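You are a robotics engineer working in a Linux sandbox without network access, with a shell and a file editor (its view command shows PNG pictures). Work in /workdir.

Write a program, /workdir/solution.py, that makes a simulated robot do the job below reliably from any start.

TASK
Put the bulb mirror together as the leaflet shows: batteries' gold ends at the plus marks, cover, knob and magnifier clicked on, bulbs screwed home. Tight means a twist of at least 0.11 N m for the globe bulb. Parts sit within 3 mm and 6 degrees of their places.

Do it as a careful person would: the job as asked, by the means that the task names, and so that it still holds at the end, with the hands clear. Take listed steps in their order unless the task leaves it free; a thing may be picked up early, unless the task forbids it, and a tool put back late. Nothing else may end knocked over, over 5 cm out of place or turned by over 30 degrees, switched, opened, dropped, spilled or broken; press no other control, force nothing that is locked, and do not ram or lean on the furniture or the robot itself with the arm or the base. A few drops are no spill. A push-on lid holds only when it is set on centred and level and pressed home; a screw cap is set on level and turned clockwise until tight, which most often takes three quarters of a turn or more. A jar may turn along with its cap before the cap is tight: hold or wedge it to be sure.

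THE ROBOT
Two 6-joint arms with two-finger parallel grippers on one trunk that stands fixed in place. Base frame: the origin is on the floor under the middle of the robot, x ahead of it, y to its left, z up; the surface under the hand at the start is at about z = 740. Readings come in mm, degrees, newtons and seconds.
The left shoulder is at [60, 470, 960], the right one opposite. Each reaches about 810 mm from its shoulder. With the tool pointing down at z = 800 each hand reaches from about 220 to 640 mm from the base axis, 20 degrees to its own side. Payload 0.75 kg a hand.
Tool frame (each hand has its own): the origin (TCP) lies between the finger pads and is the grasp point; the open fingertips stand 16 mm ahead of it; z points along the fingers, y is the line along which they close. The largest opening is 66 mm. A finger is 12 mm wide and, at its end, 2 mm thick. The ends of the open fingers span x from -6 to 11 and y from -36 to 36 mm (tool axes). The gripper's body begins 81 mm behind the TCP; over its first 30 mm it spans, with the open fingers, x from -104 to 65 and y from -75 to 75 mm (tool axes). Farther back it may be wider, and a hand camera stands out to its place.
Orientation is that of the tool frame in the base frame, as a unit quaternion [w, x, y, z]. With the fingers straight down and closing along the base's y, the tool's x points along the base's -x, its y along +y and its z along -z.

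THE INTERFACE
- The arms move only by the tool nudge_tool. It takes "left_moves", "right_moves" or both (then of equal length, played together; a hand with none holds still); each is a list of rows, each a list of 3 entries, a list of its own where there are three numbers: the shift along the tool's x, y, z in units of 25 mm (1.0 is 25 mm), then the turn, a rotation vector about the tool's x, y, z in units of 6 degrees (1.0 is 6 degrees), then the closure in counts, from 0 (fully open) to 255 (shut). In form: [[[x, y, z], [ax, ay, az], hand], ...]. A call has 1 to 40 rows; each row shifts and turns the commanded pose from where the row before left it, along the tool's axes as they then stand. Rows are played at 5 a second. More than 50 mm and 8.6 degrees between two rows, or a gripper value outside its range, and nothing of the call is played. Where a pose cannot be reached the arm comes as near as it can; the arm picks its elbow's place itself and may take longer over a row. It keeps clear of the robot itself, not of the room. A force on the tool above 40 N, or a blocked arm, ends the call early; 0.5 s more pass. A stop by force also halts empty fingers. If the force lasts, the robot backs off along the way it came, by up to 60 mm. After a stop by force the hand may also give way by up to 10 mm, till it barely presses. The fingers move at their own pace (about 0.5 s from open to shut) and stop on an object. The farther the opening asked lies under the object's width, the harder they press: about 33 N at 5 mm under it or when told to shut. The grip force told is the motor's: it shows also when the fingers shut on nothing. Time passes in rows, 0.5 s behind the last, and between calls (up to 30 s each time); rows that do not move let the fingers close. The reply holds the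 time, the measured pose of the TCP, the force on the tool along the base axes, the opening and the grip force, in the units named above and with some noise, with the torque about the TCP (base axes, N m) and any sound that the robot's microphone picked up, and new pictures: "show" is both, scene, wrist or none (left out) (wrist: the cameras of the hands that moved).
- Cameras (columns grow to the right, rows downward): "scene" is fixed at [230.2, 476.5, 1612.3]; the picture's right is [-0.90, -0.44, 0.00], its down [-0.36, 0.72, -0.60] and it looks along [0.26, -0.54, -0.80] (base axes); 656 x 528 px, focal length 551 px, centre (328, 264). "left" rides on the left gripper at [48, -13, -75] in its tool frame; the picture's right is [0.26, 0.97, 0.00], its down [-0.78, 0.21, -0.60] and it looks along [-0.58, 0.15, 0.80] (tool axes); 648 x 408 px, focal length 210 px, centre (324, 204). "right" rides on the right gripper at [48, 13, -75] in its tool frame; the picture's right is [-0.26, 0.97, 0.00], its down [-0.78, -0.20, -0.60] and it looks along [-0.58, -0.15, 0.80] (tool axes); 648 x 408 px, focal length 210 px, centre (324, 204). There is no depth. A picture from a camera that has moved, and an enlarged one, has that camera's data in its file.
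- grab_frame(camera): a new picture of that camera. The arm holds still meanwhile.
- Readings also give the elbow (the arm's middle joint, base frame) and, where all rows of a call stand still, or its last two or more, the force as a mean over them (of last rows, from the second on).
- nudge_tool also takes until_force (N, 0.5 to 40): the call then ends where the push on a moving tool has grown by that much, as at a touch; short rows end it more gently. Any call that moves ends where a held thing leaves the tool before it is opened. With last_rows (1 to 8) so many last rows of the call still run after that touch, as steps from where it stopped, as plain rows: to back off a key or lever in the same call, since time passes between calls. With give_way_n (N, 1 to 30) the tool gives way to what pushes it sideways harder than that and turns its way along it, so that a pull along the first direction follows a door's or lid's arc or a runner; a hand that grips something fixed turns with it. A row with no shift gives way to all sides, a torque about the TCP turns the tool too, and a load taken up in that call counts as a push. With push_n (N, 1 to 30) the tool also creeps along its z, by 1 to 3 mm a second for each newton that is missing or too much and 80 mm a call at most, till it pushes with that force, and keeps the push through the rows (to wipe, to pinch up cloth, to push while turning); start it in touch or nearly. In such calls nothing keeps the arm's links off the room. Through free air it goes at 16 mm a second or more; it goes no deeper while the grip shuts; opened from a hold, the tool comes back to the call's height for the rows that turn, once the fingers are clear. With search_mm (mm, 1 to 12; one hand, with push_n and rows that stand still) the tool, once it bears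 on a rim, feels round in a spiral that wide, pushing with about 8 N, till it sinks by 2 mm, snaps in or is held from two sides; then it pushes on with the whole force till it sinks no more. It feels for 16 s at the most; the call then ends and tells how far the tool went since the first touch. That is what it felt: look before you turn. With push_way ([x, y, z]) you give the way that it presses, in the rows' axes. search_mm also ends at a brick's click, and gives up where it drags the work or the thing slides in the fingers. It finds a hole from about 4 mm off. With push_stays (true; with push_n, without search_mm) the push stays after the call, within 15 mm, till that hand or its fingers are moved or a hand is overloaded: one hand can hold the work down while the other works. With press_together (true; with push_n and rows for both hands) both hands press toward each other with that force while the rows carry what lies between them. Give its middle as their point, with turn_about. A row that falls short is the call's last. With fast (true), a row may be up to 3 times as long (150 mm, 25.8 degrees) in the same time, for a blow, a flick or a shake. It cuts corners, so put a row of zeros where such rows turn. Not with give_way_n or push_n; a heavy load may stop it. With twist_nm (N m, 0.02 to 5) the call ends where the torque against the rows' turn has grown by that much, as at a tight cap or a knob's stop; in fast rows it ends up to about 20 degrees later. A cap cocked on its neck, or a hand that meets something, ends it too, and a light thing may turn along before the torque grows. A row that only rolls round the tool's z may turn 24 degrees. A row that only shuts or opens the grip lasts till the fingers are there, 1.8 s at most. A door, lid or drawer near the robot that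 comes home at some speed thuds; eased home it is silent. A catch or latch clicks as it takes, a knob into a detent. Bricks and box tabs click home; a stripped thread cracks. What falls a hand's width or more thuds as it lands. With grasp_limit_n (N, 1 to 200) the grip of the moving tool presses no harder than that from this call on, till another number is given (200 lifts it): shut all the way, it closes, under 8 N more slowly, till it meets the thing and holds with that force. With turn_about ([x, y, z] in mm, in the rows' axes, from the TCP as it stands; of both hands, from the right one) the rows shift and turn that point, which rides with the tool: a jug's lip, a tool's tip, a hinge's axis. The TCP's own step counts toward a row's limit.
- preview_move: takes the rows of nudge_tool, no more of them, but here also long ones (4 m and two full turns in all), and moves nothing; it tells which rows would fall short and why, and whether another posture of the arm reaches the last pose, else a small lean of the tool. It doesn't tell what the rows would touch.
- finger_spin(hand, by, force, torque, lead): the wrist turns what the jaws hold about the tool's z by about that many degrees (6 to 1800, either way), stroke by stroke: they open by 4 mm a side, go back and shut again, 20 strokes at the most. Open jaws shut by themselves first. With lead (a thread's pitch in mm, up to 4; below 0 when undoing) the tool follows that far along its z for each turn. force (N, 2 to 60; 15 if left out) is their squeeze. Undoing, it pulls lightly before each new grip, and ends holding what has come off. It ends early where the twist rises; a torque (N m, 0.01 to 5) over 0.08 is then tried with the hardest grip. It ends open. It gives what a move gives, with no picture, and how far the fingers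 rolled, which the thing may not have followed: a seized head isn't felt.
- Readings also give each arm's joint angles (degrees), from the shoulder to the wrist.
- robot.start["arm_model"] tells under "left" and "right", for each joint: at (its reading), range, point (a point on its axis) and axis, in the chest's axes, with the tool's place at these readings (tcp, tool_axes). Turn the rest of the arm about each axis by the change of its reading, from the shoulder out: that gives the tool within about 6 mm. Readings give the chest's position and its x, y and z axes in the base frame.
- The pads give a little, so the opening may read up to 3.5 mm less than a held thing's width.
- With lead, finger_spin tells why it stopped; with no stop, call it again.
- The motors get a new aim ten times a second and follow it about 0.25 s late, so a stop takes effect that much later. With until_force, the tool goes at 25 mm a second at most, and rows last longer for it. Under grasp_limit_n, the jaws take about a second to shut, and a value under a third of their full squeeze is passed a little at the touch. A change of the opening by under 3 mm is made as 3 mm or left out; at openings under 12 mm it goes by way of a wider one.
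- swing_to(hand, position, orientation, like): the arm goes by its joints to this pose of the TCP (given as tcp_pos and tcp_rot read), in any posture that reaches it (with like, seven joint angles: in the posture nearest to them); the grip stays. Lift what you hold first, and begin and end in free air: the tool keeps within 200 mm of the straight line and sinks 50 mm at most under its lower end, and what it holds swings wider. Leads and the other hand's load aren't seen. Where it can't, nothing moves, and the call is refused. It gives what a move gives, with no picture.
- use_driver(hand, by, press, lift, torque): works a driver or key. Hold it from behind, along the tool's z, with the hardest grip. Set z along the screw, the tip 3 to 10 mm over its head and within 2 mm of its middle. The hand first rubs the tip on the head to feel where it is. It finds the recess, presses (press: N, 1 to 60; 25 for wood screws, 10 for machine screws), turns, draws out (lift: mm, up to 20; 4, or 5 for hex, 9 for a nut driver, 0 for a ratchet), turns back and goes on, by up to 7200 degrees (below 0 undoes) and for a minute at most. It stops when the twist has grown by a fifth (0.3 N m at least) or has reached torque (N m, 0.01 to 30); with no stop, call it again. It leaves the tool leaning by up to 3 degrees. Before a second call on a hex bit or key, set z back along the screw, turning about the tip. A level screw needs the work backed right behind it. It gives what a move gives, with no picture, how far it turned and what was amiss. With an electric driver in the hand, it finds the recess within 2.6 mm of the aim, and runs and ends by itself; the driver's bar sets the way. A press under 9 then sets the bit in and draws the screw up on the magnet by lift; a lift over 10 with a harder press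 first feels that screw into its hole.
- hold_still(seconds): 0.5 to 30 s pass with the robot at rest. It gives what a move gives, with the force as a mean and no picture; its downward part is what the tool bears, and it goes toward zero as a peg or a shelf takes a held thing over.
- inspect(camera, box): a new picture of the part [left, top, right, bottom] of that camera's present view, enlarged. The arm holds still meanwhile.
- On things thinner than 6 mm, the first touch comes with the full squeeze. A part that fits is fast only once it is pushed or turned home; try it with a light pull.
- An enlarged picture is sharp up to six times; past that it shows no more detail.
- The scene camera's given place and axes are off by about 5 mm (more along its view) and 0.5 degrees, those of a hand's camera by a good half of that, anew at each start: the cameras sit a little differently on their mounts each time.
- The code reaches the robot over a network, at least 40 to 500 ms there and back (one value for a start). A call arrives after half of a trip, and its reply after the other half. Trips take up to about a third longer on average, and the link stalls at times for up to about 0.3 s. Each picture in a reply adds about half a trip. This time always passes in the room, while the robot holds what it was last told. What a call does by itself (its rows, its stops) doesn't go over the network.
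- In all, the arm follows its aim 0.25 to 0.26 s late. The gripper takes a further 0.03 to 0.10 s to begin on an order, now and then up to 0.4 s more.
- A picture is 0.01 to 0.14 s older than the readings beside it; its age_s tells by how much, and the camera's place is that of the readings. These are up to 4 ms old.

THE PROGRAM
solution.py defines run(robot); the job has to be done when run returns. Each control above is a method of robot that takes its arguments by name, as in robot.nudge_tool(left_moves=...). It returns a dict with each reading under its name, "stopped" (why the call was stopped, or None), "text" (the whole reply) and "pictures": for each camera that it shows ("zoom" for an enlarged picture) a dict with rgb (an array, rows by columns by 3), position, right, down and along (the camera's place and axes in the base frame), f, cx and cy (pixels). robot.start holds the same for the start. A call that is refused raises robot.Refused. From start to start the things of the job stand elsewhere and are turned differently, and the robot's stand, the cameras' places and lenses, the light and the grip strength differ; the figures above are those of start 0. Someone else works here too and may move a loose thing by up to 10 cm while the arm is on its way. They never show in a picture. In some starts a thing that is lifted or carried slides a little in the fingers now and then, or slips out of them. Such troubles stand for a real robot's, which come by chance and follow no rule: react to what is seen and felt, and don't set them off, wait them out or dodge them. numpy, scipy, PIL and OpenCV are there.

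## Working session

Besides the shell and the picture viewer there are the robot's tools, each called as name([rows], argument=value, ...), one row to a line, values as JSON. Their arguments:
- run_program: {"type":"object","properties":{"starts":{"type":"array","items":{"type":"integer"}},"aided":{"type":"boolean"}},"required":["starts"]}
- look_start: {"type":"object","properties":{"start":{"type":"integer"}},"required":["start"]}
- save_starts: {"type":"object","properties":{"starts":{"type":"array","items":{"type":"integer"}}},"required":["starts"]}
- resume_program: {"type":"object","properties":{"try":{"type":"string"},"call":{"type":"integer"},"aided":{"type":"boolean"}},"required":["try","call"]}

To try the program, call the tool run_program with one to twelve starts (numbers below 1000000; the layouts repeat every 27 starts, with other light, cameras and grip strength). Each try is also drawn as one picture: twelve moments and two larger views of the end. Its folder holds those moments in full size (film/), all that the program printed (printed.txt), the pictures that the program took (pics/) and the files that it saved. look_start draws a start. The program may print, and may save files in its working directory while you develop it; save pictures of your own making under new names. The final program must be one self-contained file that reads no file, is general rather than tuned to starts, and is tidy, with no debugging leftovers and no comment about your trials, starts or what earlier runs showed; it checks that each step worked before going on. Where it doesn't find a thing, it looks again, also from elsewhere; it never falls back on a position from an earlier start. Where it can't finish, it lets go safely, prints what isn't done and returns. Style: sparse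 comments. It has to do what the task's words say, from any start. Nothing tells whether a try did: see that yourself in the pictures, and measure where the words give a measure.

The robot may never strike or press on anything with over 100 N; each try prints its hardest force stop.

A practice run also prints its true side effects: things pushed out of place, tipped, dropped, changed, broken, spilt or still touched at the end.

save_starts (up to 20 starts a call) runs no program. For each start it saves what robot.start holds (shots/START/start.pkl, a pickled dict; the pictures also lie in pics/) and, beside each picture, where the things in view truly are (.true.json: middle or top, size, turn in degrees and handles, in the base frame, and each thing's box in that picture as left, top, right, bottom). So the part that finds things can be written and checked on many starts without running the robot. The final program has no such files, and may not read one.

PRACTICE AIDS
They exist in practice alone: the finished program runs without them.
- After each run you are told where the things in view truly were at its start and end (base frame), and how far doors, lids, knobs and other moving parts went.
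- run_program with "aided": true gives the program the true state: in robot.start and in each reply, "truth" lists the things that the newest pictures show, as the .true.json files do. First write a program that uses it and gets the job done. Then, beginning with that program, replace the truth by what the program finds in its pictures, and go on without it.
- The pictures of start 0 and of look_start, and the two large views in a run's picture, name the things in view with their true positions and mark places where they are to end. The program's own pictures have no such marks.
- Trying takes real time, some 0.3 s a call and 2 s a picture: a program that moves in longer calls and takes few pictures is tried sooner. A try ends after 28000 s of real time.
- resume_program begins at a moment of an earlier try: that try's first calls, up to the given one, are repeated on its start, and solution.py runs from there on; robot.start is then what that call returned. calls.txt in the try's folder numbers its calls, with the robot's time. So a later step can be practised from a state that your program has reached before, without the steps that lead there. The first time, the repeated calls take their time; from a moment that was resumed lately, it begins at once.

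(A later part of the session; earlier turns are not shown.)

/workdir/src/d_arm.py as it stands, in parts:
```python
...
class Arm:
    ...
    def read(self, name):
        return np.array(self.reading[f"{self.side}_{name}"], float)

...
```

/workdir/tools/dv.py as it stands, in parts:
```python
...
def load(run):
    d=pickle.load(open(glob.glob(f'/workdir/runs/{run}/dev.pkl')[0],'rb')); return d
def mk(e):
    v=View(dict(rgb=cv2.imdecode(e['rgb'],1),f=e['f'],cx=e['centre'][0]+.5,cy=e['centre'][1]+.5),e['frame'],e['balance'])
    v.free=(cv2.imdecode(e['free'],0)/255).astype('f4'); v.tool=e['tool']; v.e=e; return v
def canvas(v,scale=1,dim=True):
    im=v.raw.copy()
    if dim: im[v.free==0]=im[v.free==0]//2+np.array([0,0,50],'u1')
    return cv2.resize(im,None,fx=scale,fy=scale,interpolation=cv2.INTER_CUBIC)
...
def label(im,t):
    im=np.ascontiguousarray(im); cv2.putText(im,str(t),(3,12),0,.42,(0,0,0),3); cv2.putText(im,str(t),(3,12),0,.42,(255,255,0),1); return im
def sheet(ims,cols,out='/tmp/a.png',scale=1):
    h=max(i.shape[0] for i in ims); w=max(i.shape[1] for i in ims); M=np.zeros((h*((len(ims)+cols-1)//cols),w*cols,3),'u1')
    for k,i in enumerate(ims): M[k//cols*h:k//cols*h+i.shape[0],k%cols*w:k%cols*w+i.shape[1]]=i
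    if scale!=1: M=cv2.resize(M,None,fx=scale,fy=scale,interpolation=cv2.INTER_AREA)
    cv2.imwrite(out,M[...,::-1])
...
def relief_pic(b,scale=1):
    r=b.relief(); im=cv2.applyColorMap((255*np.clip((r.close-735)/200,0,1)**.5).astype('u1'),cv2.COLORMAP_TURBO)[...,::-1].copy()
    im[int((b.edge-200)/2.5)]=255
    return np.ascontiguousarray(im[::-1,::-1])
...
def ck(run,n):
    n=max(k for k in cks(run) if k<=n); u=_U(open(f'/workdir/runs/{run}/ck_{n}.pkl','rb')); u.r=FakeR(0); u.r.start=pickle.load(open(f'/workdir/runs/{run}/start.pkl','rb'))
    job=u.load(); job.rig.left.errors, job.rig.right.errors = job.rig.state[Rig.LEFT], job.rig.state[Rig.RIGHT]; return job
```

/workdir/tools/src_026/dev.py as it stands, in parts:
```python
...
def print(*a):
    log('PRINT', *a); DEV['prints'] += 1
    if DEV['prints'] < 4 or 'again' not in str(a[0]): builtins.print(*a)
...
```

run_program(starts=[17,18,19,20,21,22,23,24,25,26,31,33], aided=true)

```text
start 17: the program ran to its end; ended at 613 s after 361 calls; force stops 0; side effects: none; picture: runs/030_start17/film.png
truly, at the start (base frame, mm): bulb mirror middle [592.0, -103.0, 762.0], turned -91.0 degrees; battery middle [669.0, 279.0, 752.0], turned 61.0 degrees; battery middle [396.0, 219.0, 747.0], turned -49.0 degrees; battery cover middle [470.0, 215.0, 756.0], turned -90.0 degrees; dimmer knob middle [482.0, -352.0, 753.0], turned 77.0 degrees; round magnifier middle [454.0, -441.0, 755.0], turned 179.0 degrees; globe bulb middle [603.0, 302.0, 760.0], turned -43.0 degrees; globe bulb middle [582.0, 226.0, 760.0], turned -153.0 degrees; globe bulb middle [637.0, 98.0, 758.0], turned -35.0 degrees; globe bulb middle [622.0, -277.0, 755.0], turned 56.0 degrees; globe bulb middle [610.0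, -439.0, 775.0], turned -106.0 degrees; globe bulb middle [601.0, -524.0, 760.0], turned 120.0 degrees; battery tray middle [565.0, 215.0, 749.0], turned -90.0 degrees
truly, at the end (base frame, mm): bulb mirror middle [554.0, -110.0, 762.0], turned -79.0 degrees; battery cover middle [458.0, -98.0, 777.0], turned -79.0 degrees; dimmer knob middle [479.0, -211.0, 774.0], turned 138.0 degrees; round magnifier middle [546.0, -157.0, 777.0], turned -130.0 degrees; globe bulb middle [603.0, 302.0, 760.0], turned -43.0 degrees; globe bulb middle [621.0, 22.0, 805.0], turned 154.0 degrees; globe bulb middle [637.0, 99.0, 758.0], turned -30.0 degrees; globe bulb middle [622.0, -277.0, 755.0], turned 56.0 degrees; globe bulb middle [610.0, -439.0, 775.0], turned -106.0 degrees; globe bulb middle [601.0, -524.0, 760.0], turned 121.0 degrees; bulb tray middle [567.0, -426.0, 749.0], turned -106.0 degrees
left bulb 1 is out of reach; trying again
left bulb 1 is out of reach; trying again
left bulb 1 is out of reach; trying again
Not done: left bulb 1, left bulb 2, left bulb 3, right bulb 1, right bulb 2, right bulb 3

start 18: the program ran to its end; ended at 561 s after 158 calls; force stops 0; side effects: none; picture: runs/030_start18/film.png
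truly, at the start (base frame, mm): bulb mirror middle [492.0, -129.0, 762.0], turned -96.0 degrees; battery middle [521.0, 343.0, 747.0], turned 38.0 degrees; battery middle [370.0, 72.0, 747.0], turned -24.0 degrees; battery cover middle [420.0, 215.0, 756.0], turned -90.0 degrees; dimmer knob middle [374.0, -380.0, 753.0], turned 14.0 degrees; round magnifier middle [355.0, -500.0, 755.0], turned 178.0 degrees; globe bulb middle [560.0, 280.0, 775.0], turned -90.0 degrees; globe bulb middle [522.0, 216.0, 760.0], turned 52.0 degrees; globe bulb middle [503.0, 72.0, 755.0], turned -37.0 degrees; globe bulb middle [498.0, -374.0, 775.0], turned -87.0 degrees; globe bulb middle [470.0, -440.0, 760.0], turned -46.0 degrees; globe bulb middle [504.0, -563.0, 755.0], turned -144.0 degrees; battery tray middle [515.0, 215.0, 749.0], turned -90.0 degrees; bulb tray middle [457.0, -441.0, 749.0], turned -87.0 degrees
truly, at the end (base frame, mm): bulb mirror middle [422.0, -139.0, 762.0], turned -116.0 degrees; battery middle [521.0, 343.0, 747.0], turned 38.0 degrees; battery middle [365.0, -46.0, 776.0], turned -116.0 degrees; battery cover middle [420.0, 215.0, 756.0], turned -90.0 degrees; dimmer knob middle [374.0, -380.0, 753.0], turned 14.0 degrees; round magnifier middle [355.0, -500.0, 755.0], turned 178.0 degrees; globe bulb middle [560.0, 280.0, 775.0], turned -90.0 degrees; globe bulb middle [522.0, 216.0, 760.0], turned 52.0 degrees; globe bulb middle [503.0, 72.0, 755.0], turned -35.0 degrees; globe bulb middle [498.0, -374.0, 775.0], turned -87.0 degrees; globe bulb middle [470.0, -440.0, 760.0], turned -46.0 degrees; globe bulb middle [504.0, -563.0, 755.0], turned -144.0 degrees; bulb tray middle [457.0, -441.0, 749.0], turned -87.0 degrees; battery tray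 middle [515.0, 215.0, 749.0], turned -90.0 degrees; blue pyjama top middle [693.0, 529.0, 776.0], its own corners (two of the hem, then the upper outer ends) [[614.0, 525.0, 745.0], [686.0, 533.0, 745.0], [742.0, 431.0, 745.0], [638.0, 606.0, 745.0]], the middle of its top edge [777.0, 506.0, 749.0], 20% lying open; wash tub middle [690.0, 520.0, 785.0], turned -90.0 degrees
the battery lies otherwise than it seemed; trying again
the battery cannot be reached; trying again
the left hand missed its grip; trying again
Not done: battery 1, cover, knob, magnifier, left bulb 1, left bulb 2, left bulb 3, right bulb 1, right bulb 2, right bulb 3

start 19: the program ran to its end; ended at 1343 s after 747 calls; force stops 0; side effects: none; picture: runs/030_start19/film.png
truly, at the start (base frame, mm): bulb mirror middle [523.0, -97.0, 762.0], turned -95.0 degrees; battery middle [512.0, 210.0, 752.0], turned -167.0 degrees; battery middle [342.0, 163.0, 747.0], turned -11.0 degrees; battery cover middle [448.0, 226.0, 756.0], turned -97.0 degrees; dimmer knob middle [445.0, -381.0, 753.0], turned -92.0 degrees; round magnifier middle [426.0, -488.0, 755.0], turned -6.0 degrees; globe bulb middle [562.0, 294.0, 764.0], turned 144.0 degrees; globe bulb middle [587.0, 209.0, 775.0], turned -97.0 degrees; globe bulb middle [561.0, 124.0, 760.0], turned -62.0 degrees; globe bulb middle [546.0, -370.0, 760.0], turned -2.0 degrees; globe bulb middle [534.0, -483.0, 760.0], turned -108.0 degrees; globe bulb middle [633.0, -559.0, 762.0], turned -46.0 degrees; battery tray middle [542.0, 214.0, 749.0], turned -97.0 degrees
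truly, at the end (base frame, mm): bulb mirror middle [386.0, -48.0, 762.0], turned -95.0 degrees; battery cover middle [298.0, -9.0, 777.0], turned -95.0 degrees; dimmer knob middle [287.0, -124.0, 774.0], turned -38.0 degrees; round magnifier middle [366.0, -90.0, 777.0], turned 35.0 degrees; globe bulb middle [336.0, -161.0, 797.0], turned 95.0 degrees; globe bulb middle [487.0, 62.0, 797.0], turned -102.0 degrees; globe bulb middle [422.0, 68.0, 797.0], turned 151.0 degrees; globe bulb middle [358.0, 74.0, 797.0], turned -159.0 degrees; globe bulb middle [465.0, -173.0, 797.0], turned -77.0 degrees; globe bulb middle [400.0, -167.0, 797.0], turned -120.0 degrees; bulb tray middle [528.0, -452.0, 749.0], turned -100.0 degrees; battery tray middle [541.0, 215.0, 749.0], turned -97.0 degrees; blue pyjama top middle [693.0, 529.0, 776.0], its own corners (two of the hem, then the upper outer ends) [[614.0, 525.0, 745.0], [686.0, 533.0, 745.0], [742.0, 431.0, 745.0], [638.0, 606.0, 745.0]], the middle of its top edge [777.0, 506.0, 749.0], 20% lying open; wash tub middle [690.0, 520.0, 785.0], turned -90.0 degrees
the magnifier has been moved; trying again
The bulb mirror is put together.

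start 20: the program ran to its end; ended at 2520 s after 1070 calls; force stops 0; side effects: none; picture: runs/030_start20/film.png
truly, at the start (base frame, mm): bulb mirror middle [597.0, -102.0, 762.0], turned -90.0 degrees; battery middle [409.0, 190.0, 747.0], turned -162.0 degrees; battery middle [415.0, 82.0, 747.0], turned 13.0 degrees; battery cover middle [518.0, 233.0, 756.0], turned -91.0 degrees; dimmer knob middle [464.0, -349.0, 753.0], turned -123.0 degrees; round magnifier middle [523.0, -483.0, 755.0], turned 17.0 degrees; globe bulb middle [599.0, 372.0, 755.0], turned 128.0 degrees; globe bulb middle [583.0, 264.0, 760.0], turned -100.0 degrees; globe bulb middle [607.0, 173.0, 760.0], turned 154.0 degrees; globe bulb middle [583.0, -322.0, 761.0], turned -23.0 degrees; globe bulb middle [611.0, -404.0, 775.0], turned -90.0 degrees; globe bulb middle [670.0, -556.0, 755.0], turned -44.0 degrees; battery tray middle [613.0, 230.0, 749.0], turned -91.0 degrees; bulb tray middle [566.0, -405.0, 749.0], turned -90.0 degrees
truly, at the end (base frame, mm): bulb mirror middle [436.0, -37.0, 762.0], turned -86.0 degrees; battery cover middle [342.0, -14.0, 777.0], turned -86.0 degrees; dimmer knob middle [350.0, -128.0, 774.0], turned -69.0 degrees; round magnifier middle [423.0, -82.0, 777.0], turned -23.0 degrees; globe bulb middle [599.0, 372.0, 755.0], turned 128.0 degrees; globe bulb middle [517.0, 87.0, 797.0], turned 170.0 degrees; globe bulb middle [469.0, -153.0, 797.0], turned 155.0 degrees; globe bulb middle [534.0, -148.0, 797.0], turned -118.0 degrees; globe bulb middle [452.0, 83.0, 797.0], turned -101.0 degrees; globe bulb middle [388.0, 78.0, 797.0], turned -102.0 degrees; bulb tray middle [566.0, -405.0, 749.0], turned -90.0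 degrees
the bulb has been moved; trying again
the bulb cannot be reached; trying again
the bulb cannot be reached; trying again
Not done: right bulb 3

start 21: the program ran to its end; ended at 1504 s after 826 calls; force stops 0; side effects: none; picture: runs/030_start21/film.png
truly, at the start (base frame, mm): bulb mirror middle [504.0, -144.0, 762.0], turned 13.0 degrees; battery middle [441.0, 351.0, 747.0], turned -159.0 degrees; battery middle [340.0, 86.0, 747.0], turned -76.0 degrees; battery cover middle [445.0, 257.0, 756.0], turned 172.0 degrees; dimmer knob middle [395.0, -364.0, 753.0], turned 173.0 degrees; round magnifier middle [413.0, -459.0, 755.0], turned 157.0 degrees; globe bulb middle [594.0, 276.0, 760.0], turned 90.0 degrees; globe bulb middle [477.0, 121.0, 760.0], turned 149.0 degrees; globe bulb middle [561.0, 55.0, 755.0], turned -68.0 degrees; globe bulb middle [501.0, -336.0, 760.0], turned 150.0 degrees; globe bulb middle [497.0, -383.0, 760.0], turned 111.0 degrees; globe bulb middle [544.0, -481.0, 760.0], turned -102.0 degrees; battery tray middle [505.0, 208.0, 749.0], turned -92.0 degrees; bulb tray middle [452.0, -426.0, 749.0], turned -84.0 degrees
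truly, at the end (base frame, mm): bulb mirror middle [399.0, -172.0, 761.0], turned 1.0 degrees; battery cover middle [371.0, -265.0, 776.0], turned 1.0 degrees; dimmer knob middle [486.0, -263.0, 774.0], turned 142.0 degrees; round magnifier middle [443.0, -187.0, 776.0], turned -173.0 degrees; globe bulb middle [279.0, -84.0, 795.0], turned 164.0 degrees; globe bulb middle [516.0, -145.0, 797.0], turned -170.0 degrees; globe bulb middle [518.0, -210.0, 797.0], turned 150.0 degrees; globe bulb middle [515.0, -80.0, 797.0], turned -123.0 degrees; globe bulb middle [282.0, -214.0, 795.0], turned -93.0 degrees; globe bulb middle [281.0, -149.0, 795.0], turned -113.0 degrees; bulb tray middle [452.0, -427.0, 749.0], turned -84.0 degrees; battery tray middle [505.0, 209.0, 749.0], turned -92.0 degrees; blue pyjama top middle [693.0, 529.0, 776.0], its own corners (two of the hem, then the upper outer ends) [[614.0, 525.0, 745.0], [686.0, 533.0, 745.0], [742.0, 431.0, 745.0], [638.0, 606.0, 745.0]], the middle of its top edge [777.0, 506.0, 749.0], 20% lying open; wash tub middle [690.0, 520.0, 785.0], turned -90.0 degrees
left bulb 1 did not enter; trying again
right bulb 2 did not enter; trying again
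the bulb has been moved; trying again
The bulb mirror is put together.

start 22: the program ran to its end; ended at 1328 s after 803 calls; force stops 0; side effects: none; picture: runs/030_start22/film.png
truly, at the start (base frame, mm): bulb mirror middle [477.0, -133.0, 762.0], turned -88.0 degrees; battery middle [413.0, 85.0, 747.0], turned -43.0 degrees; battery middle [343.0, 165.0, 747.0], turned 146.0 degrees; battery cover middle [443.0, 239.0, 756.0], turned 89.0 degrees; dimmer knob middle [371.0, -330.0, 748.0], turned 170.0 degrees; round magnifier middle [485.0, -483.0, 755.0], turned 8.0 degrees; globe bulb middle [639.0, 282.0, 760.0], turned -51.0 degrees; globe bulb middle [530.0, 231.0, 760.0], turned -17.0 degrees; globe bulb middle [574.0, 148.0, 762.0], turned 117.0 degrees; globe bulb middle [553.0, -386.0, 760.0], turned -65.0 degrees; globe bulb middle [560.0, -415.0, 775.0], turned -90.0 degrees; globe bulb middle [572.0, -499.0, 764.0], turned 65.0 degrees; battery tray middle [524.0, 236.0, 749.0], turned -91.0 degrees
truly, at the end (base frame, mm): bulb mirror middle [406.0, -50.0, 762.0], turned -86.0 degrees; battery cover middle [312.0, -28.0, 777.0], turned 94.0 degrees; dimmer knob middle [321.0, -142.0, 774.0], turned -135.0 degrees; round magnifier middle [393.0, -96.0, 777.0], turned 122.0 degrees; globe bulb middle [357.0, 64.0, 797.0], turned 139.0 degrees; globe bulb middle [487.0, 74.0, 797.0], turned 140.0 degrees; globe bulb middle [375.0, -171.0, 797.0], turned 89.0 degrees; globe bulb middle [505.0, -161.0, 797.0], turned 60.0 degrees; globe bulb middle [422.0, 69.0, 797.0], turned 15.0 degrees; globe bulb middle [440.0, -166.0, 797.0], turned 149.0 degrees; bulb tray middle [514.0, -416.0, 749.0], turned -90.0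 degrees; battery tray middle [523.0, 237.0, 749.0], turned -91.0 degrees; blue pyjama top middle [693.0, 529.0, 776.0], its own corners (two of the hem, then the upper outer ends) [[614.0, 525.0, 745.0], [686.0, 533.0, 745.0], [742.0, 431.0, 745.0], [638.0, 606.0, 745.0]], the middle of its top edge [777.0, 506.0, 749.0], 20% lying open; wash tub middle [690.0, 520.0, 785.0], turned -90.0 degrees
left bulb 1 did not enter; trying again
The bulb mirror is put together.

start 23: the program ran to its end; ended at 1230 s after 836 calls; force stops 1, the hardest at 42 N; side effects: none; picture: runs/030_start23/film.png
truly, at the start (base frame, mm): bulb mirror middle [562.0, -91.0, 762.0], turned -93.0 degrees; battery middle [469.0, 260.0, 752.0], turned -90.0 degrees; battery middle [475.0, 207.0, 752.0], turned -177.0 degrees; battery cover middle [420.0, 215.0, 756.0], turned -90.0 degrees; dimmer knob middle [448.0, -296.0, 748.0], turned 138.0 degrees; round magnifier middle [461.0, -519.0, 755.0], turned 118.0 degrees; globe bulb middle [511.0, 372.0, 755.0], turned 111.0 degrees; globe bulb middle [610.0, 308.0, 761.0], turned -158.0 degrees; globe bulb middle [542.0, 185.0, 760.0], turned 92.0 degrees; globe bulb middle [565.0, -380.0, 760.0], turned -10.0 degrees; globe bulb middle [549.0, -466.0, 760.0], turned -83.0 degrees; globe bulb middle [538.0, -541.0, 760.0], turned 179.0 degrees; battery tray middle [515.0, 215.0, 749.0], turned -90.0 degrees
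truly, at the end (base frame, mm): bulb mirror middle [353.0, -68.0, 761.0], turned -92.0 degrees; battery cover middle [262.0, -35.0, 774.0], turned -92.0 degrees; dimmer knob middle [258.0, -150.0, 772.0], turned 123.0 degrees; round magnifier middle [335.0, -112.0, 775.0], turned -115.0 degrees; globe bulb middle [382.0, 49.0, 796.0], turned 163.0 degrees; globe bulb middle [317.0, 51.0, 795.0], turned 124.0 degrees; globe bulb middle [447.0, 46.0, 797.0], turned -127.0 degrees; globe bulb middle [438.0, -190.0, 797.0], turned 173.0 degrees; globe bulb middle [373.0, -187.0, 796.0], turned 174.0 degrees; globe bulb middle [308.0, -185.0, 795.0], turned 151.0 degrees; bulb tray middle [541.0, -451.0, 749.0], turned -99.0 degrees; battery tray middle [514.0, 215.0, 749.0], turned -90.0 degrees
battery 2 does not sit right; trying again
left bulb 1 did not enter; trying again
The bulb mirror is put together.

start 24: the program ran to its end; ended at 1186 s after 715 calls; force stops 0; side effects: none; picture: runs/030_start24/film.png
truly, at the start (base frame, mm): bulb mirror middle [485.0, -101.0, 762.0], turned -92.0 degrees; battery middle [467.0, 353.0, 747.0], turned 146.0 degrees; battery middle [486.0, 154.0, 752.0], turned -87.0 degrees; battery cover middle [434.0, 196.0, 756.0], turned -87.0 degrees; dimmer knob middle [463.0, -381.0, 753.0], turned 81.0 degrees; round magnifier middle [460.0, -503.0, 755.0], turned 148.0 degrees; globe bulb middle [560.0, 288.0, 762.0], turned 64.0 degrees; globe bulb middle [574.0, 203.0, 775.0], turned -87.0 degrees; globe bulb middle [602.0, 118.0, 764.0], turned -86.0 degrees; globe bulb middle [571.0, -366.0, 765.0], turned -139.0 degrees; globe bulb middle [622.0, -453.0, 760.0], turned 36.0 degrees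; globe bulb middle [568.0, -547.0, 761.0], turned -95.0 degrees; battery tray middle [529.0, 201.0, 749.0], turned -87.0 degrees
truly, at the end (base frame, mm): bulb mirror middle [399.0, -93.0, 762.0], turned -97.0 degrees; battery cover middle [311.0, -52.0, 777.0], turned -97.0 degrees; dimmer knob middle [297.0, -167.0, 774.0], turned 35.0 degrees; round magnifier middle [378.0, -135.0, 777.0], turned -164.0 degrees; globe bulb middle [438.0, 21.0, 797.0], turned 113.0 degrees; globe bulb middle [503.0, 13.0, 797.0], turned -115.0 degrees; globe bulb middle [374.0, 29.0, 797.0], turned -4.0 degrees; globe bulb middle [345.0, -206.0, 797.0], turned 118.0 degrees; globe bulb middle [410.0, -214.0, 797.0], turned -130.0 degrees; globe bulb middle [474.0, -221.0, 797.0], turned -132.0 degrees; bulb tray middle [548.0, -453.0, 749.0], turned -82.0 degrees; battery tray middle [529.0, 201.0, 749.0], turned -87.0 degrees; blue pyjama top middle [693.0, 529.0, 776.0], its own corners (two of the hem, then the upper outer ends) [[614.0, 525.0, 745.0], [686.0, 533.0, 745.0], [742.0, 431.0, 745.0], [638.0, 606.0, 745.0]], the middle of its top edge [777.0, 506.0, 749.0], 20% lying open; wash tub middle [690.0, 520.0, 785.0], turned -90.0 degrees
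the bulb has been moved; trying again
The bulb mirror is put together.

start 25: the program ran to its end; ended at 1442 s after 741 calls; force stops 0; side effects: none; picture: runs/030_start25/film.png
truly, at the start (base frame, mm): bulb mirror middle [525.0, -50.0, 762.0], turned -90.0 degrees; battery middle [496.0, 406.0, 747.0], turned -51.0 degrees; battery middle [360.0, 122.0, 747.0], turned 159.0 degrees; battery cover middle [432.0, 281.0, 756.0], turned -94.0 degrees; dimmer knob middle [481.0, -325.0, 753.0], turned 110.0 degrees; round magnifier middle [414.0, -402.0, 755.0], turned -155.0 degrees; globe bulb middle [655.0, 348.0, 762.0], turned -47.0 degrees; globe bulb middle [571.0, 270.0, 775.0], turned -94.0 degrees; globe bulb middle [566.0, 205.0, 775.0], turned -94.0 degrees; globe bulb middle [513.0, -222.0, 755.0], turned 95.0 degrees; globe bulb middle [560.0, -365.0, 775.0], turned -90.0 degrees; globe bulb middle [637.0, -448.0, 762.0], turned -37.0 degrees; battery tray middle [526.0, 274.0, 749.0], turned -94.0 degrees; bulb tray middle [515.0, -365.0, 749.0], turned -90.0 degrees
truly, at the end (base frame, mm): bulb mirror middle [456.0, -21.0, 762.0], turned -81.0 degrees; battery cover middle [360.0, -5.0, 777.0], turned -81.0 degrees; dimmer knob middle [378.0, -119.0, 774.0], turned 139.0 degrees; round magnifier middle [446.0, -67.0, 777.0], turned -117.0 degrees; globe bulb middle [398.0, 90.0, 797.0], turned 120.0 degrees; globe bulb middle [527.0, 109.0, 797.0], turned -85.0 degrees; globe bulb middle [463.0, 99.0, 797.0], turned -131.0 degrees; globe bulb middle [434.0, -144.0, 797.0], turned -57.0 degrees; globe bulb middle [562.0, -124.0, 797.0], turned -41.0 degrees; globe bulb middle [498.0, -134.0, 797.0], turned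 -161.0 degrees; bulb tray middle [515.0, -365.0, 749.0], turned -90.0 degrees; battery tray middle [526.0, 274.0, 749.0], turned -94.0 degrees
the battery cannot be reached; trying again
the battery has been moved; trying again
The bulb mirror is put together.

start 26: the program ran to its end; ended at 1489 s after 800 calls; force stops 0; side effects: none; picture: runs/030_start26/film.png
truly, at the start (base frame, mm): bulb mirror middle [484.0, -101.0, 762.0], turned 87.0 degrees; battery middle [381.0, 236.0, 747.0], turned -170.0 degrees; battery middle [643.0, 295.0, 752.0], turned 114.0 degrees; battery cover middle [443.0, 230.0, 756.0], turned -92.0 degrees; dimmer knob middle [379.0, -380.0, 753.0], turned 62.0 degrees; round magnifier middle [431.0, -489.0, 755.0], turned 34.0 degrees; globe bulb middle [538.0, 287.0, 760.0], turned -118.0 degrees; globe bulb middle [583.0, 227.0, 775.0], turned -92.0 degrees; globe bulb middle [532.0, 156.0, 760.0], turned -90.0 degrees; globe bulb middle [528.0, -348.0, 775.0], turned -81.0 degrees; globe bulb middle [523.0, -440.0, 760.0], turned -89.0 degrees; globe bulb middle [611.0, -498.0, 761.0], turned -169.0 degrees; battery tray middle [538.0, 228.0, 749.0], turned -92.0 degrees
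truly, at the end (base frame, mm): bulb mirror middle [388.0, -140.0, 762.0], turned 80.0 degrees; battery cover middle [474.0, -186.0, 777.0], turned -100.0 degrees; dimmer knob middle [494.0, -72.0, 774.0], turned -108.0 degrees; round magnifier middle [412.0, -99.0, 777.0], turned 124.0 degrees; globe bulb middle [320.0, -8.0, 797.0], turned 149.0 degrees; globe bulb middle [448.0, -31.0, 797.0], turned -112.0 degrees; globe bulb middle [384.0, -19.0, 797.0], turned 149.0 degrees; globe bulb middle [407.0, -263.0, 797.0], turned -1.0 degrees; globe bulb middle [279.0, -240.0, 797.0], turned -54.0 degrees; globe bulb middle [343.0, -252.0, 797.0], turned 145.0 degrees; bulb tray middle [493.0, -419.0, 749.0], turned -81.0 degrees; battery tray middle [538.0, 228.0, 749.0], turned -91.0 degrees
The bulb mirror is put together.

start 31: the program ran to its end; ended at 1417 s after 838 calls; force stops 0; side effects: none; picture: runs/030_start31/film.png
truly, at the start (base frame, mm): bulb mirror middle [538.0, -70.0, 762.0], turned 87.0 degrees; battery middle [342.0, 87.0, 747.0], turned -156.0 degrees; battery middle [493.0, 233.0, 752.0], turned 151.0 degrees; battery cover middle [427.0, 231.0, 756.0], turned -90.0 degrees; dimmer knob middle [486.0, -352.0, 753.0], turned -78.0 degrees; round magnifier middle [373.0, -529.0, 750.0], turned 53.0 degrees; globe bulb middle [547.0, 314.0, 760.0], turned -35.0 degrees; globe bulb middle [660.0, 292.0, 759.0], turned 37.0 degrees; globe bulb middle [539.0, 158.0, 760.0], turned 112.0 degrees; globe bulb middle [541.0, -349.0, 775.0], turned -78.0 degrees; globe bulb middle [529.0, -427.0, 760.0], turned -12.0 degrees; globe bulb middle [587.0, -550.0, 755.0], turned -119.0 degrees; battery tray middle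 [522.0, 231.0, 749.0], turned -90.0 degrees
truly, at the end (base frame, mm): bulb mirror middle [393.0, -156.0, 762.0], turned 103.0 degrees; battery cover middle [490.0, -165.0, 777.0], turned -78.0 degrees; dimmer knob middle [465.0, -53.0, 774.0], turned 14.0 degrees; round magnifier middle [399.0, -109.0, 777.0], turned 94.0 degrees; globe bulb middle [407.0, -32.0, 797.0], turned 118.0 degrees; globe bulb middle [280.0, -60.0, 797.0], turned 160.0 degrees; globe bulb middle [343.0, -46.0, 797.0], turned 155.0 degrees; globe bulb middle [458.0, -262.0, 797.0], turned -125.0 degrees; globe bulb middle [395.0, -276.0, 797.0], turned -162.0 degrees; globe bulb middle [331.0, -291.0, 797.0], turned -104.0 degrees; bulb tray middle [510.0, -423.0, 749.0], turned -77.0 degrees; battery tray middle [522.0, 231.0, 749.0], turned -90.0 degrees; blue pyjama top middle [693.0, 529.0, 776.0], its own corners (two of the hem, then the upper outer ends) [[614.0, 525.0, 745.0], [686.0, 533.0, 745.0], [742.0, 431.0, 745.0], [638.0, 606.0, 745.0]], the middle of its top edge [777.0, 506.0, 749.0], 20% lying open; wash tub middle [690.0, 520.0, 785.0], turned -90.0 degrees
left bulb 3 did not enter; trying again
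the bulb lies otherwise than it seemed; trying again
the left hand missed its grip; trying again
The bulb mirror is put together.

start 33: the program ran to its end; ended at 1513 s after 778 calls; force stops 0; side effects: none; picture: runs/030_start33/film.png
truly, at the start (base frame, mm): bulb mirror middle [514.0, -119.0, 762.0], turned -87.0 degrees; battery middle [469.0, 354.0, 747.0], turned -165.0 degrees; battery middle [490.0, 283.0, 752.0], turned 160.0 degrees; battery cover middle [430.0, 194.0, 756.0], turned -85.0 degrees; dimmer knob middle [443.0, -370.0, 753.0], turned -41.0 degrees; round magnifier middle [440.0, -493.0, 755.0], turned 75.0 degrees; globe bulb middle [611.0, 252.0, 760.0], turned -63.0 degrees; globe bulb middle [549.0, 184.0, 760.0], turned -85.0 degrees; globe bulb middle [572.0, 112.0, 762.0], turned -7.0 degrees; globe bulb middle [535.0, -346.0, 760.0], turned -173.0 degrees; globe bulb middle [541.0, -415.0, 760.0], turned -144.0 degrees; globe bulb middle [537.0, -550.0, 755.0], turned -163.0 degrees; battery tray middle [525.0, 202.0, 749.0], turned -85.0 degrees
truly, at the end (base frame, mm): bulb mirror middle [395.0, -82.0, 762.0], turned -94.0 degrees; battery cover middle [305.0, -46.0, 777.0], turned -93.0 degrees; dimmer knob middle [297.0, -161.0, 774.0], turned 5.0 degrees; round magnifier middle [376.0, -125.0, 777.0], turned 62.0 degrees; globe bulb middle [427.0, 34.0, 797.0], turned 101.0 degrees; globe bulb middle [492.0, 30.0, 797.0], turned 107.0 degrees; globe bulb middle [363.0, 38.0, 797.0], turned 141.0 degrees; globe bulb middle [347.0, -197.0, 797.0], turned -178.0 degrees; globe bulb middle [412.0, -201.0, 797.0], turned -136.0 degrees; globe bulb middle [477.0, -206.0, 797.0], turned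 151.0 degrees; bulb tray middle [525.0, -427.0, 749.0], turned -97.0 degrees; battery tray middle [525.0, 202.0, 749.0], turned -85.0 degrees; blue pyjama top middle [693.0, 529.0, 776.0], its own corners (two of the hem, then the upper outer ends) [[614.0, 525.0, 745.0], [686.0, 533.0, 745.0], [742.0, 431.0, 745.0], [638.0, 606.0, 745.0]], the middle of its top edge [777.0, 506.0, 749.0], 20% lying open; wash tub middle [690.0, 520.0, 785.0], turned -90.0 degrees
The bulb mirror is put together.
```

```bash
cd /workdir; grep -n "PULL\|FETCH\|INSERT\|pickup\|SCREW\|PRINT" runs/030_start17/log.txt | cut -d: -f2- | cut -c1-130 | head -48; echo; grep "PULL\|FETCH\|INSERT\|pickup\|SCREW\|PRINT\|loose\|settle\| fit " runs/030_start18/log.txt | cut -c1-170 | sed -n '8,50p'
```

```text
[34 134] PULL_MIRROR left [584.2 -105.9 -86.6]
[47 159] PULL_MIRROR left [566.6 -104. -81.5]
[60 180] FETCH battery 2
[60 180] pickup battery 2 cost 2.5 left [399.7 217.6 746.9] tilt 5 q [-36. 44. 85. -1. 39. 18.]
[63 186] pickup battery 2 cost 2.9 left [399.6 218. 746.2] tilt 5 q [-36. 44. 85. -1. 39. 18.]
[73 198] INSERT left battery 2
[79 208] FETCH battery 2
[79 208] pickup battery 2 cost 1.3 right [374.8 43.7 746.3] tilt 15 q [56. 67. 131. 10. 51. -22.]
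[83 219] pickup battery 2 cost 1.4 right [383.6 41.5 746.2] tilt 15 q [55. 67. 133. 10. 52. -23.]
[93 231] INSERT right battery 2
[129 269] FETCH battery 1
[129 269] pickup battery 1 cost 11.5 left [673.8 277.9 752.1] tilt 19 q [-20. 75. 148. 10. 58. 97.]
[133 293] pickup battery 1 cost 12.1 left [673.9 278.8 751.6] tilt 19 q [-20. 75. 147. 10. 57. 98.]
[143 305] INSERT left battery 1
[150 320] FETCH battery 1
[150 320] pickup battery 1 cost 4.1 right [376.3 -14.3 744. ] tilt 0 q [54. 67. 133. 4. 67. -39.]
[154 332] pickup battery 1 cost 0.8 right [377.4 -16.2 746.6] tilt 5 q [53. 64. 126. 8. 60. -43.]
[164 344] INSERT right battery 1
[184 365] FETCH cover
[184 365] pickup cover cost 5.8 left [473.9 214. 757.5] tilt 40 q [-16. 53. 92. -59. 48. -56.]
[188 377] pickup cover cost 5.6 left [473.8 214. 758.1] tilt 40 q [-16. 52. 92. -59. 47. -56.]
[198 388] INSERT left cover
[228 420] FETCH knob
[228 420] pickup knob cost 0.4 right [485.1 -354.9 755. ] tilt 0 q [14. 47. 94. 4. 48. 36.]
[232 432] pickup knob cost 0.4 right [486.1 -354.8 754.2] tilt 4 q [15. 45. 91. 0. 43. 40.]
[242 444] INSERT right knob
[260 464] FETCH magnifier
[260 464] pickup magnifier cost 0.6 right [457.7 -444.4 757.2] tilt 12 q [4. 36. 72. -4. 26. 23.]
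[263 470] pickup magnifier cost 0.4 right [457.3 -443. 759. ] tilt 12 q [4. 36. 72. -4. 26. 23.]
[273 481] INSERT right magnifier
[301 512] PULL_MIRROR right [564.1 -107.3 -81.5]
[314 534] PULL_MIRROR left [559.2 -112.3 -78.5]
[328 564] FETCH left bulb 1
[328 564] pickup left bulb 1 cost 4.5 left [589.4 235.3 764.2] tilt 17 q [-18. 65. 130. -17. 59. -73.]
[331 572] pickup left bulb 1 cost 5.1 left [590.3 235.8 763.1] tilt 16 q [-18. 67. 133. -16. 63. -71.]
[341 584] INSERT left left bulb 1
[360 607] SCREW_HOME left bulb 1
[360 607] PRINT left bulb 1 is out of reach; trying again
[360 607] SCREW_HOME left bulb 1
[360 607] PRINT left bulb 1 is out of reach; trying again
[360 607] SCREW_HOME left bulb 1
[360 607] PRINT left bulb 1 is out of reach; trying again
[360 607] SCREW_HOME left bulb 1
[360 607] PRINT left bulb 1 is out of reach; trying again
[360 607] SCREW_HOME left bulb 1
[360 607] PRINT left bulb 1 is out of reach; trying again
[360 607] SCREW_HOME left bulb 1
[360 607] PRINT left bulb 1 is out of reach; trying again

[40 156] loose co(422,212) ba(370,69) bu(493,66) bu(494,-381) bu(457,-439) kn(369,-384) ba(523,336) bu(562,275) bu(517,202)
[42 161] loose co(422,212) ba(370,69) bu(493,66) bu(494,-381) bu(457,-439) kn(373,-380) bu(562,275) bu(517,202) ma(355,-500) bu(516,-563)
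[42 161] PULL_MIRROR right [421.4 -144.3 -118.1]
[50 178] settle x4 z 787.0 elbow 93 tilt 0 off [-0. -0.2 0.1] F [0.9 -0.3 2.2] w 44.0
[55 189] FETCH battery 2
[55 189] pickup battery 2 cost 1.8 left [369.7 69.1 747. ] tilt 25 q [-59. 49. 91. 37. 26. -59.]
[58 199] loose ba(371,68) co(423,212) bu(493,66) bu(494,-381) bu(457,-439) kn(373,-380) bu(562,275) bu(517,202) ma(355,-500) bu(516,-563)
[59 199] fit battery share 1.00 hits 105 change [-0. -0.1 0.1 -0.8 -0.1 1.1] true-est [-0.2 3.6 1.4] tilt 0/0
[59 199] pickup battery 2 cost 3.1 left [370.2 68.4 745.6] tilt 20 q [-58. 50. 94. 26. 30. 132.]
[66 215] settle x4 z 757.1 elbow 95 tilt 20 off [0.2 -1.3 1.5] F [-1.4 2.4 2.1] w 30.1
[69 219] fit battery held share 0.89 hits 84 change [0. 0.2 -0.2 -0.5 0.2 0.8] true-est [0.7 3.2 1. ] tilt 0/0
[69 219] INSERT left battery 2
[72 229] fit battery held share 0.90 hits 84 change [-0.1 0.2 0. -0.3 0.2 -0.2] true-est [2.1 2.7 0.3] tilt 18/1
[77 237] settle x4 z 791.0 elbow 139 tilt 20 off [-0.5 0.2 -0.1] F [1.7 -1.3 1.9] w 13.0
[88 251] fit battery share 0.91 hits 116 change [0. -4.2 0.2 -0.4 0.1 1.1] true-est [1.3 2.4 -1.1] tilt 17/4
[88 251] FETCH battery 1
[90 260] loose co(422,212) bu(493,66) ba(523,338) bu(494,-381) bu(457,-439) kn(373,-380) bu(562,275) ma(355,-500) bu(516,202) bu(516,-563)
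[91 262] pickup battery 1 cost 13.8 left [523. 337.9 746.8] tilt 38 q [-28. 47. 77. 92. 25. 32.]
[93 274] loose ba(523,339) bu(561,276) co(421,212) bu(493,66) bu(494,-381) bu(457,-439) kn(373,-380) ma(355,-500) bu(516,202) bu(516,-563)
[94 274] fit battery share 0.90 hits 113 change [-0. -0.1 0.4 -0.2 0. 0.6] true-est [-2.3 4.5 0.1] tilt 11/0
[94 274] pickup battery 1 cost 102.6 left [523.3 338.5 746.9] tilt 41 q [-7. 84. 158. -19. 108. -45.]
[94 274] PRINT the battery lies otherwise than it seemed; trying again
[94 274] FETCH battery 1
[94 274] pickup battery 1 cost 99.5 right [523.3 338.5 746.9] tilt 0 q [61. 89. 178. -1. 87. -155.]
[94 274] PRINT the battery cannot be reached; trying again
[94 274] FETCH battery 1
[96 290] loose bu(561,276) co(421,212) bu(493,66) bu(494,-381) bu(457,-439) kn(373,-380) ma(355,-500) bu(516,202) bu(516,-563) ba(523,336)
[97 292] pickup battery 1 cost 13.8 left [523. 336.3 746.7] tilt 38 q [-28. 47. 78. 91. 26. 32.]
[99 306] loose ba(523,338) bu(561,276) co(421,212) bu(493,66) bu(494,-381) bu(457,-439) kn(373,-380) ma(355,-500) bu(516,202) bu(516,-563)
[100 306] fit battery share 0.90 hits 112 change [0. -0.1 0.5 -0.2 0. 0.6] true-est [-2.2 4.8 0. ] tilt 11/0
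[100 306] pickup battery 1 cost 14.3 left [523.2 338.2 747. ] tilt 34 q [-26. 46. 78. 81. 21. 44.]
[107 318] settle x4 z 757.0 elbow 78 tilt 34 off [0.6 -0.1 3.7] F [-9.5 1.3 12. ] w 30.4
[108 320] PRINT the left hand missed its grip; trying again
[108 320] FETCH battery 1
[108 320] pickup battery 1 cost 14.4 left [523.2 338.2 747. ] tilt 43 q [-30. 48. 77. 97. 31. -155.]
[110 335] loose ba(523,338) bu(561,276) co(421,212) bu(493,66) bu(494,-381) bu(457,-439) kn(373,-380) ma(355,-500) bu(516,202) bu(516,-563)
[111 335] fit battery share 0.94 hits 89 change [0. -0. -0.3 1.5 0.1 -0.4] true-est [-3.4 3.8 0.5] tilt 11/0
[111 335] pickup battery 1 cost 102.6 left [524.4 339.2 746.5] tilt 41 q [-7. 85. 159. -19. 109. -45.]
[111 335] PRINT the battery lies otherwise than it seemed; trying again
[111 335] FETCH battery 1
[111 335] pickup battery 1 cost 99.6 right [524.4 339.2 746.5] tilt 10 q [60. 89. 178. 3. 96. -155.]
[111 335] PRINT the battery cannot be reached; trying again
[111 335] FETCH battery 1
```

```bash
cd /workdir && cat > /tmp/t.py <<'E'
exec(open('tools/dv.py').read())
ims=[]
for run,n in (('030_start17',34),('030_start17',301),('030_start18',100),('030_start20',2000)):
    job=ck(run,n); im=relief_pic(job.bench); print(im.shape, job.bench.edge, job.bench.trays)
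    ims.append(label(im,f'{run} {n}'))
sheet(ims,2,scale=1.2)
d=load('030_start18'); ims=[]
for e in d['views']:
    if 93<=e['n']<=100 and e['tag'] in('part','observe'): ims.append(label(canvas(mk(e),1,False),e['n']))
d=load('030_start20')
L=[e for e in d['views'] if e['tag']=='observe' and any(t['name']=='globe bulb' and t['centre'][1]>360 for t in e['truth']) and e['side']=='left']
ims=ims[:2]+[label(canvas(mk(e),1,False),e['n']) for e in (L[0],L[-1])]
sheet(ims,2,'/tmp/b.png')
E
python3 /tmp/t.py
```

```text
(272, 584, 3) 350.0 [array([[440., 105.],
       [700., 105.],
       [700., 320.],
       [440., 320.]], dtype=float32), array([[ 417.55, -493.58],
       [ 671.79, -566.23],
       [ 729.53, -364.15],
       [ 475.28, -291.51]], dtype=float32)]
(272, 584, 3) 350.0 [array([[440., 100.],
       [700., 100.],
       [700., 320.],
       [440., 320.]], dtype=float32), array([[ 416.13, -496.04],
       [ 671.7 , -569.06],
       [ 730.38, -363.68],
       [ 474.81, -290.66]], dtype=float32)]
(272, 584, 3) 290.0 [array([[390., 105.],
       [650., 105.],
       [650., 335.],
       [390., 335.]], dtype=float32), array([[ 315.74, -347.68],
       [ 324.7 , -562.72],
       [ 588.82, -551.72],
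       [ 579.86, -336.67]], dtype=float32)]
(272, 584, 3) 340.0 [array([[480., 130.],
       [745., 130.],
       [745., 340.],
       [480., 340.]], dtype=float32), array([[ 435., -505.],
       [ 695., -505.],
       [ 695., -295.],
       [ 435., -295.]], dtype=float32)]
```

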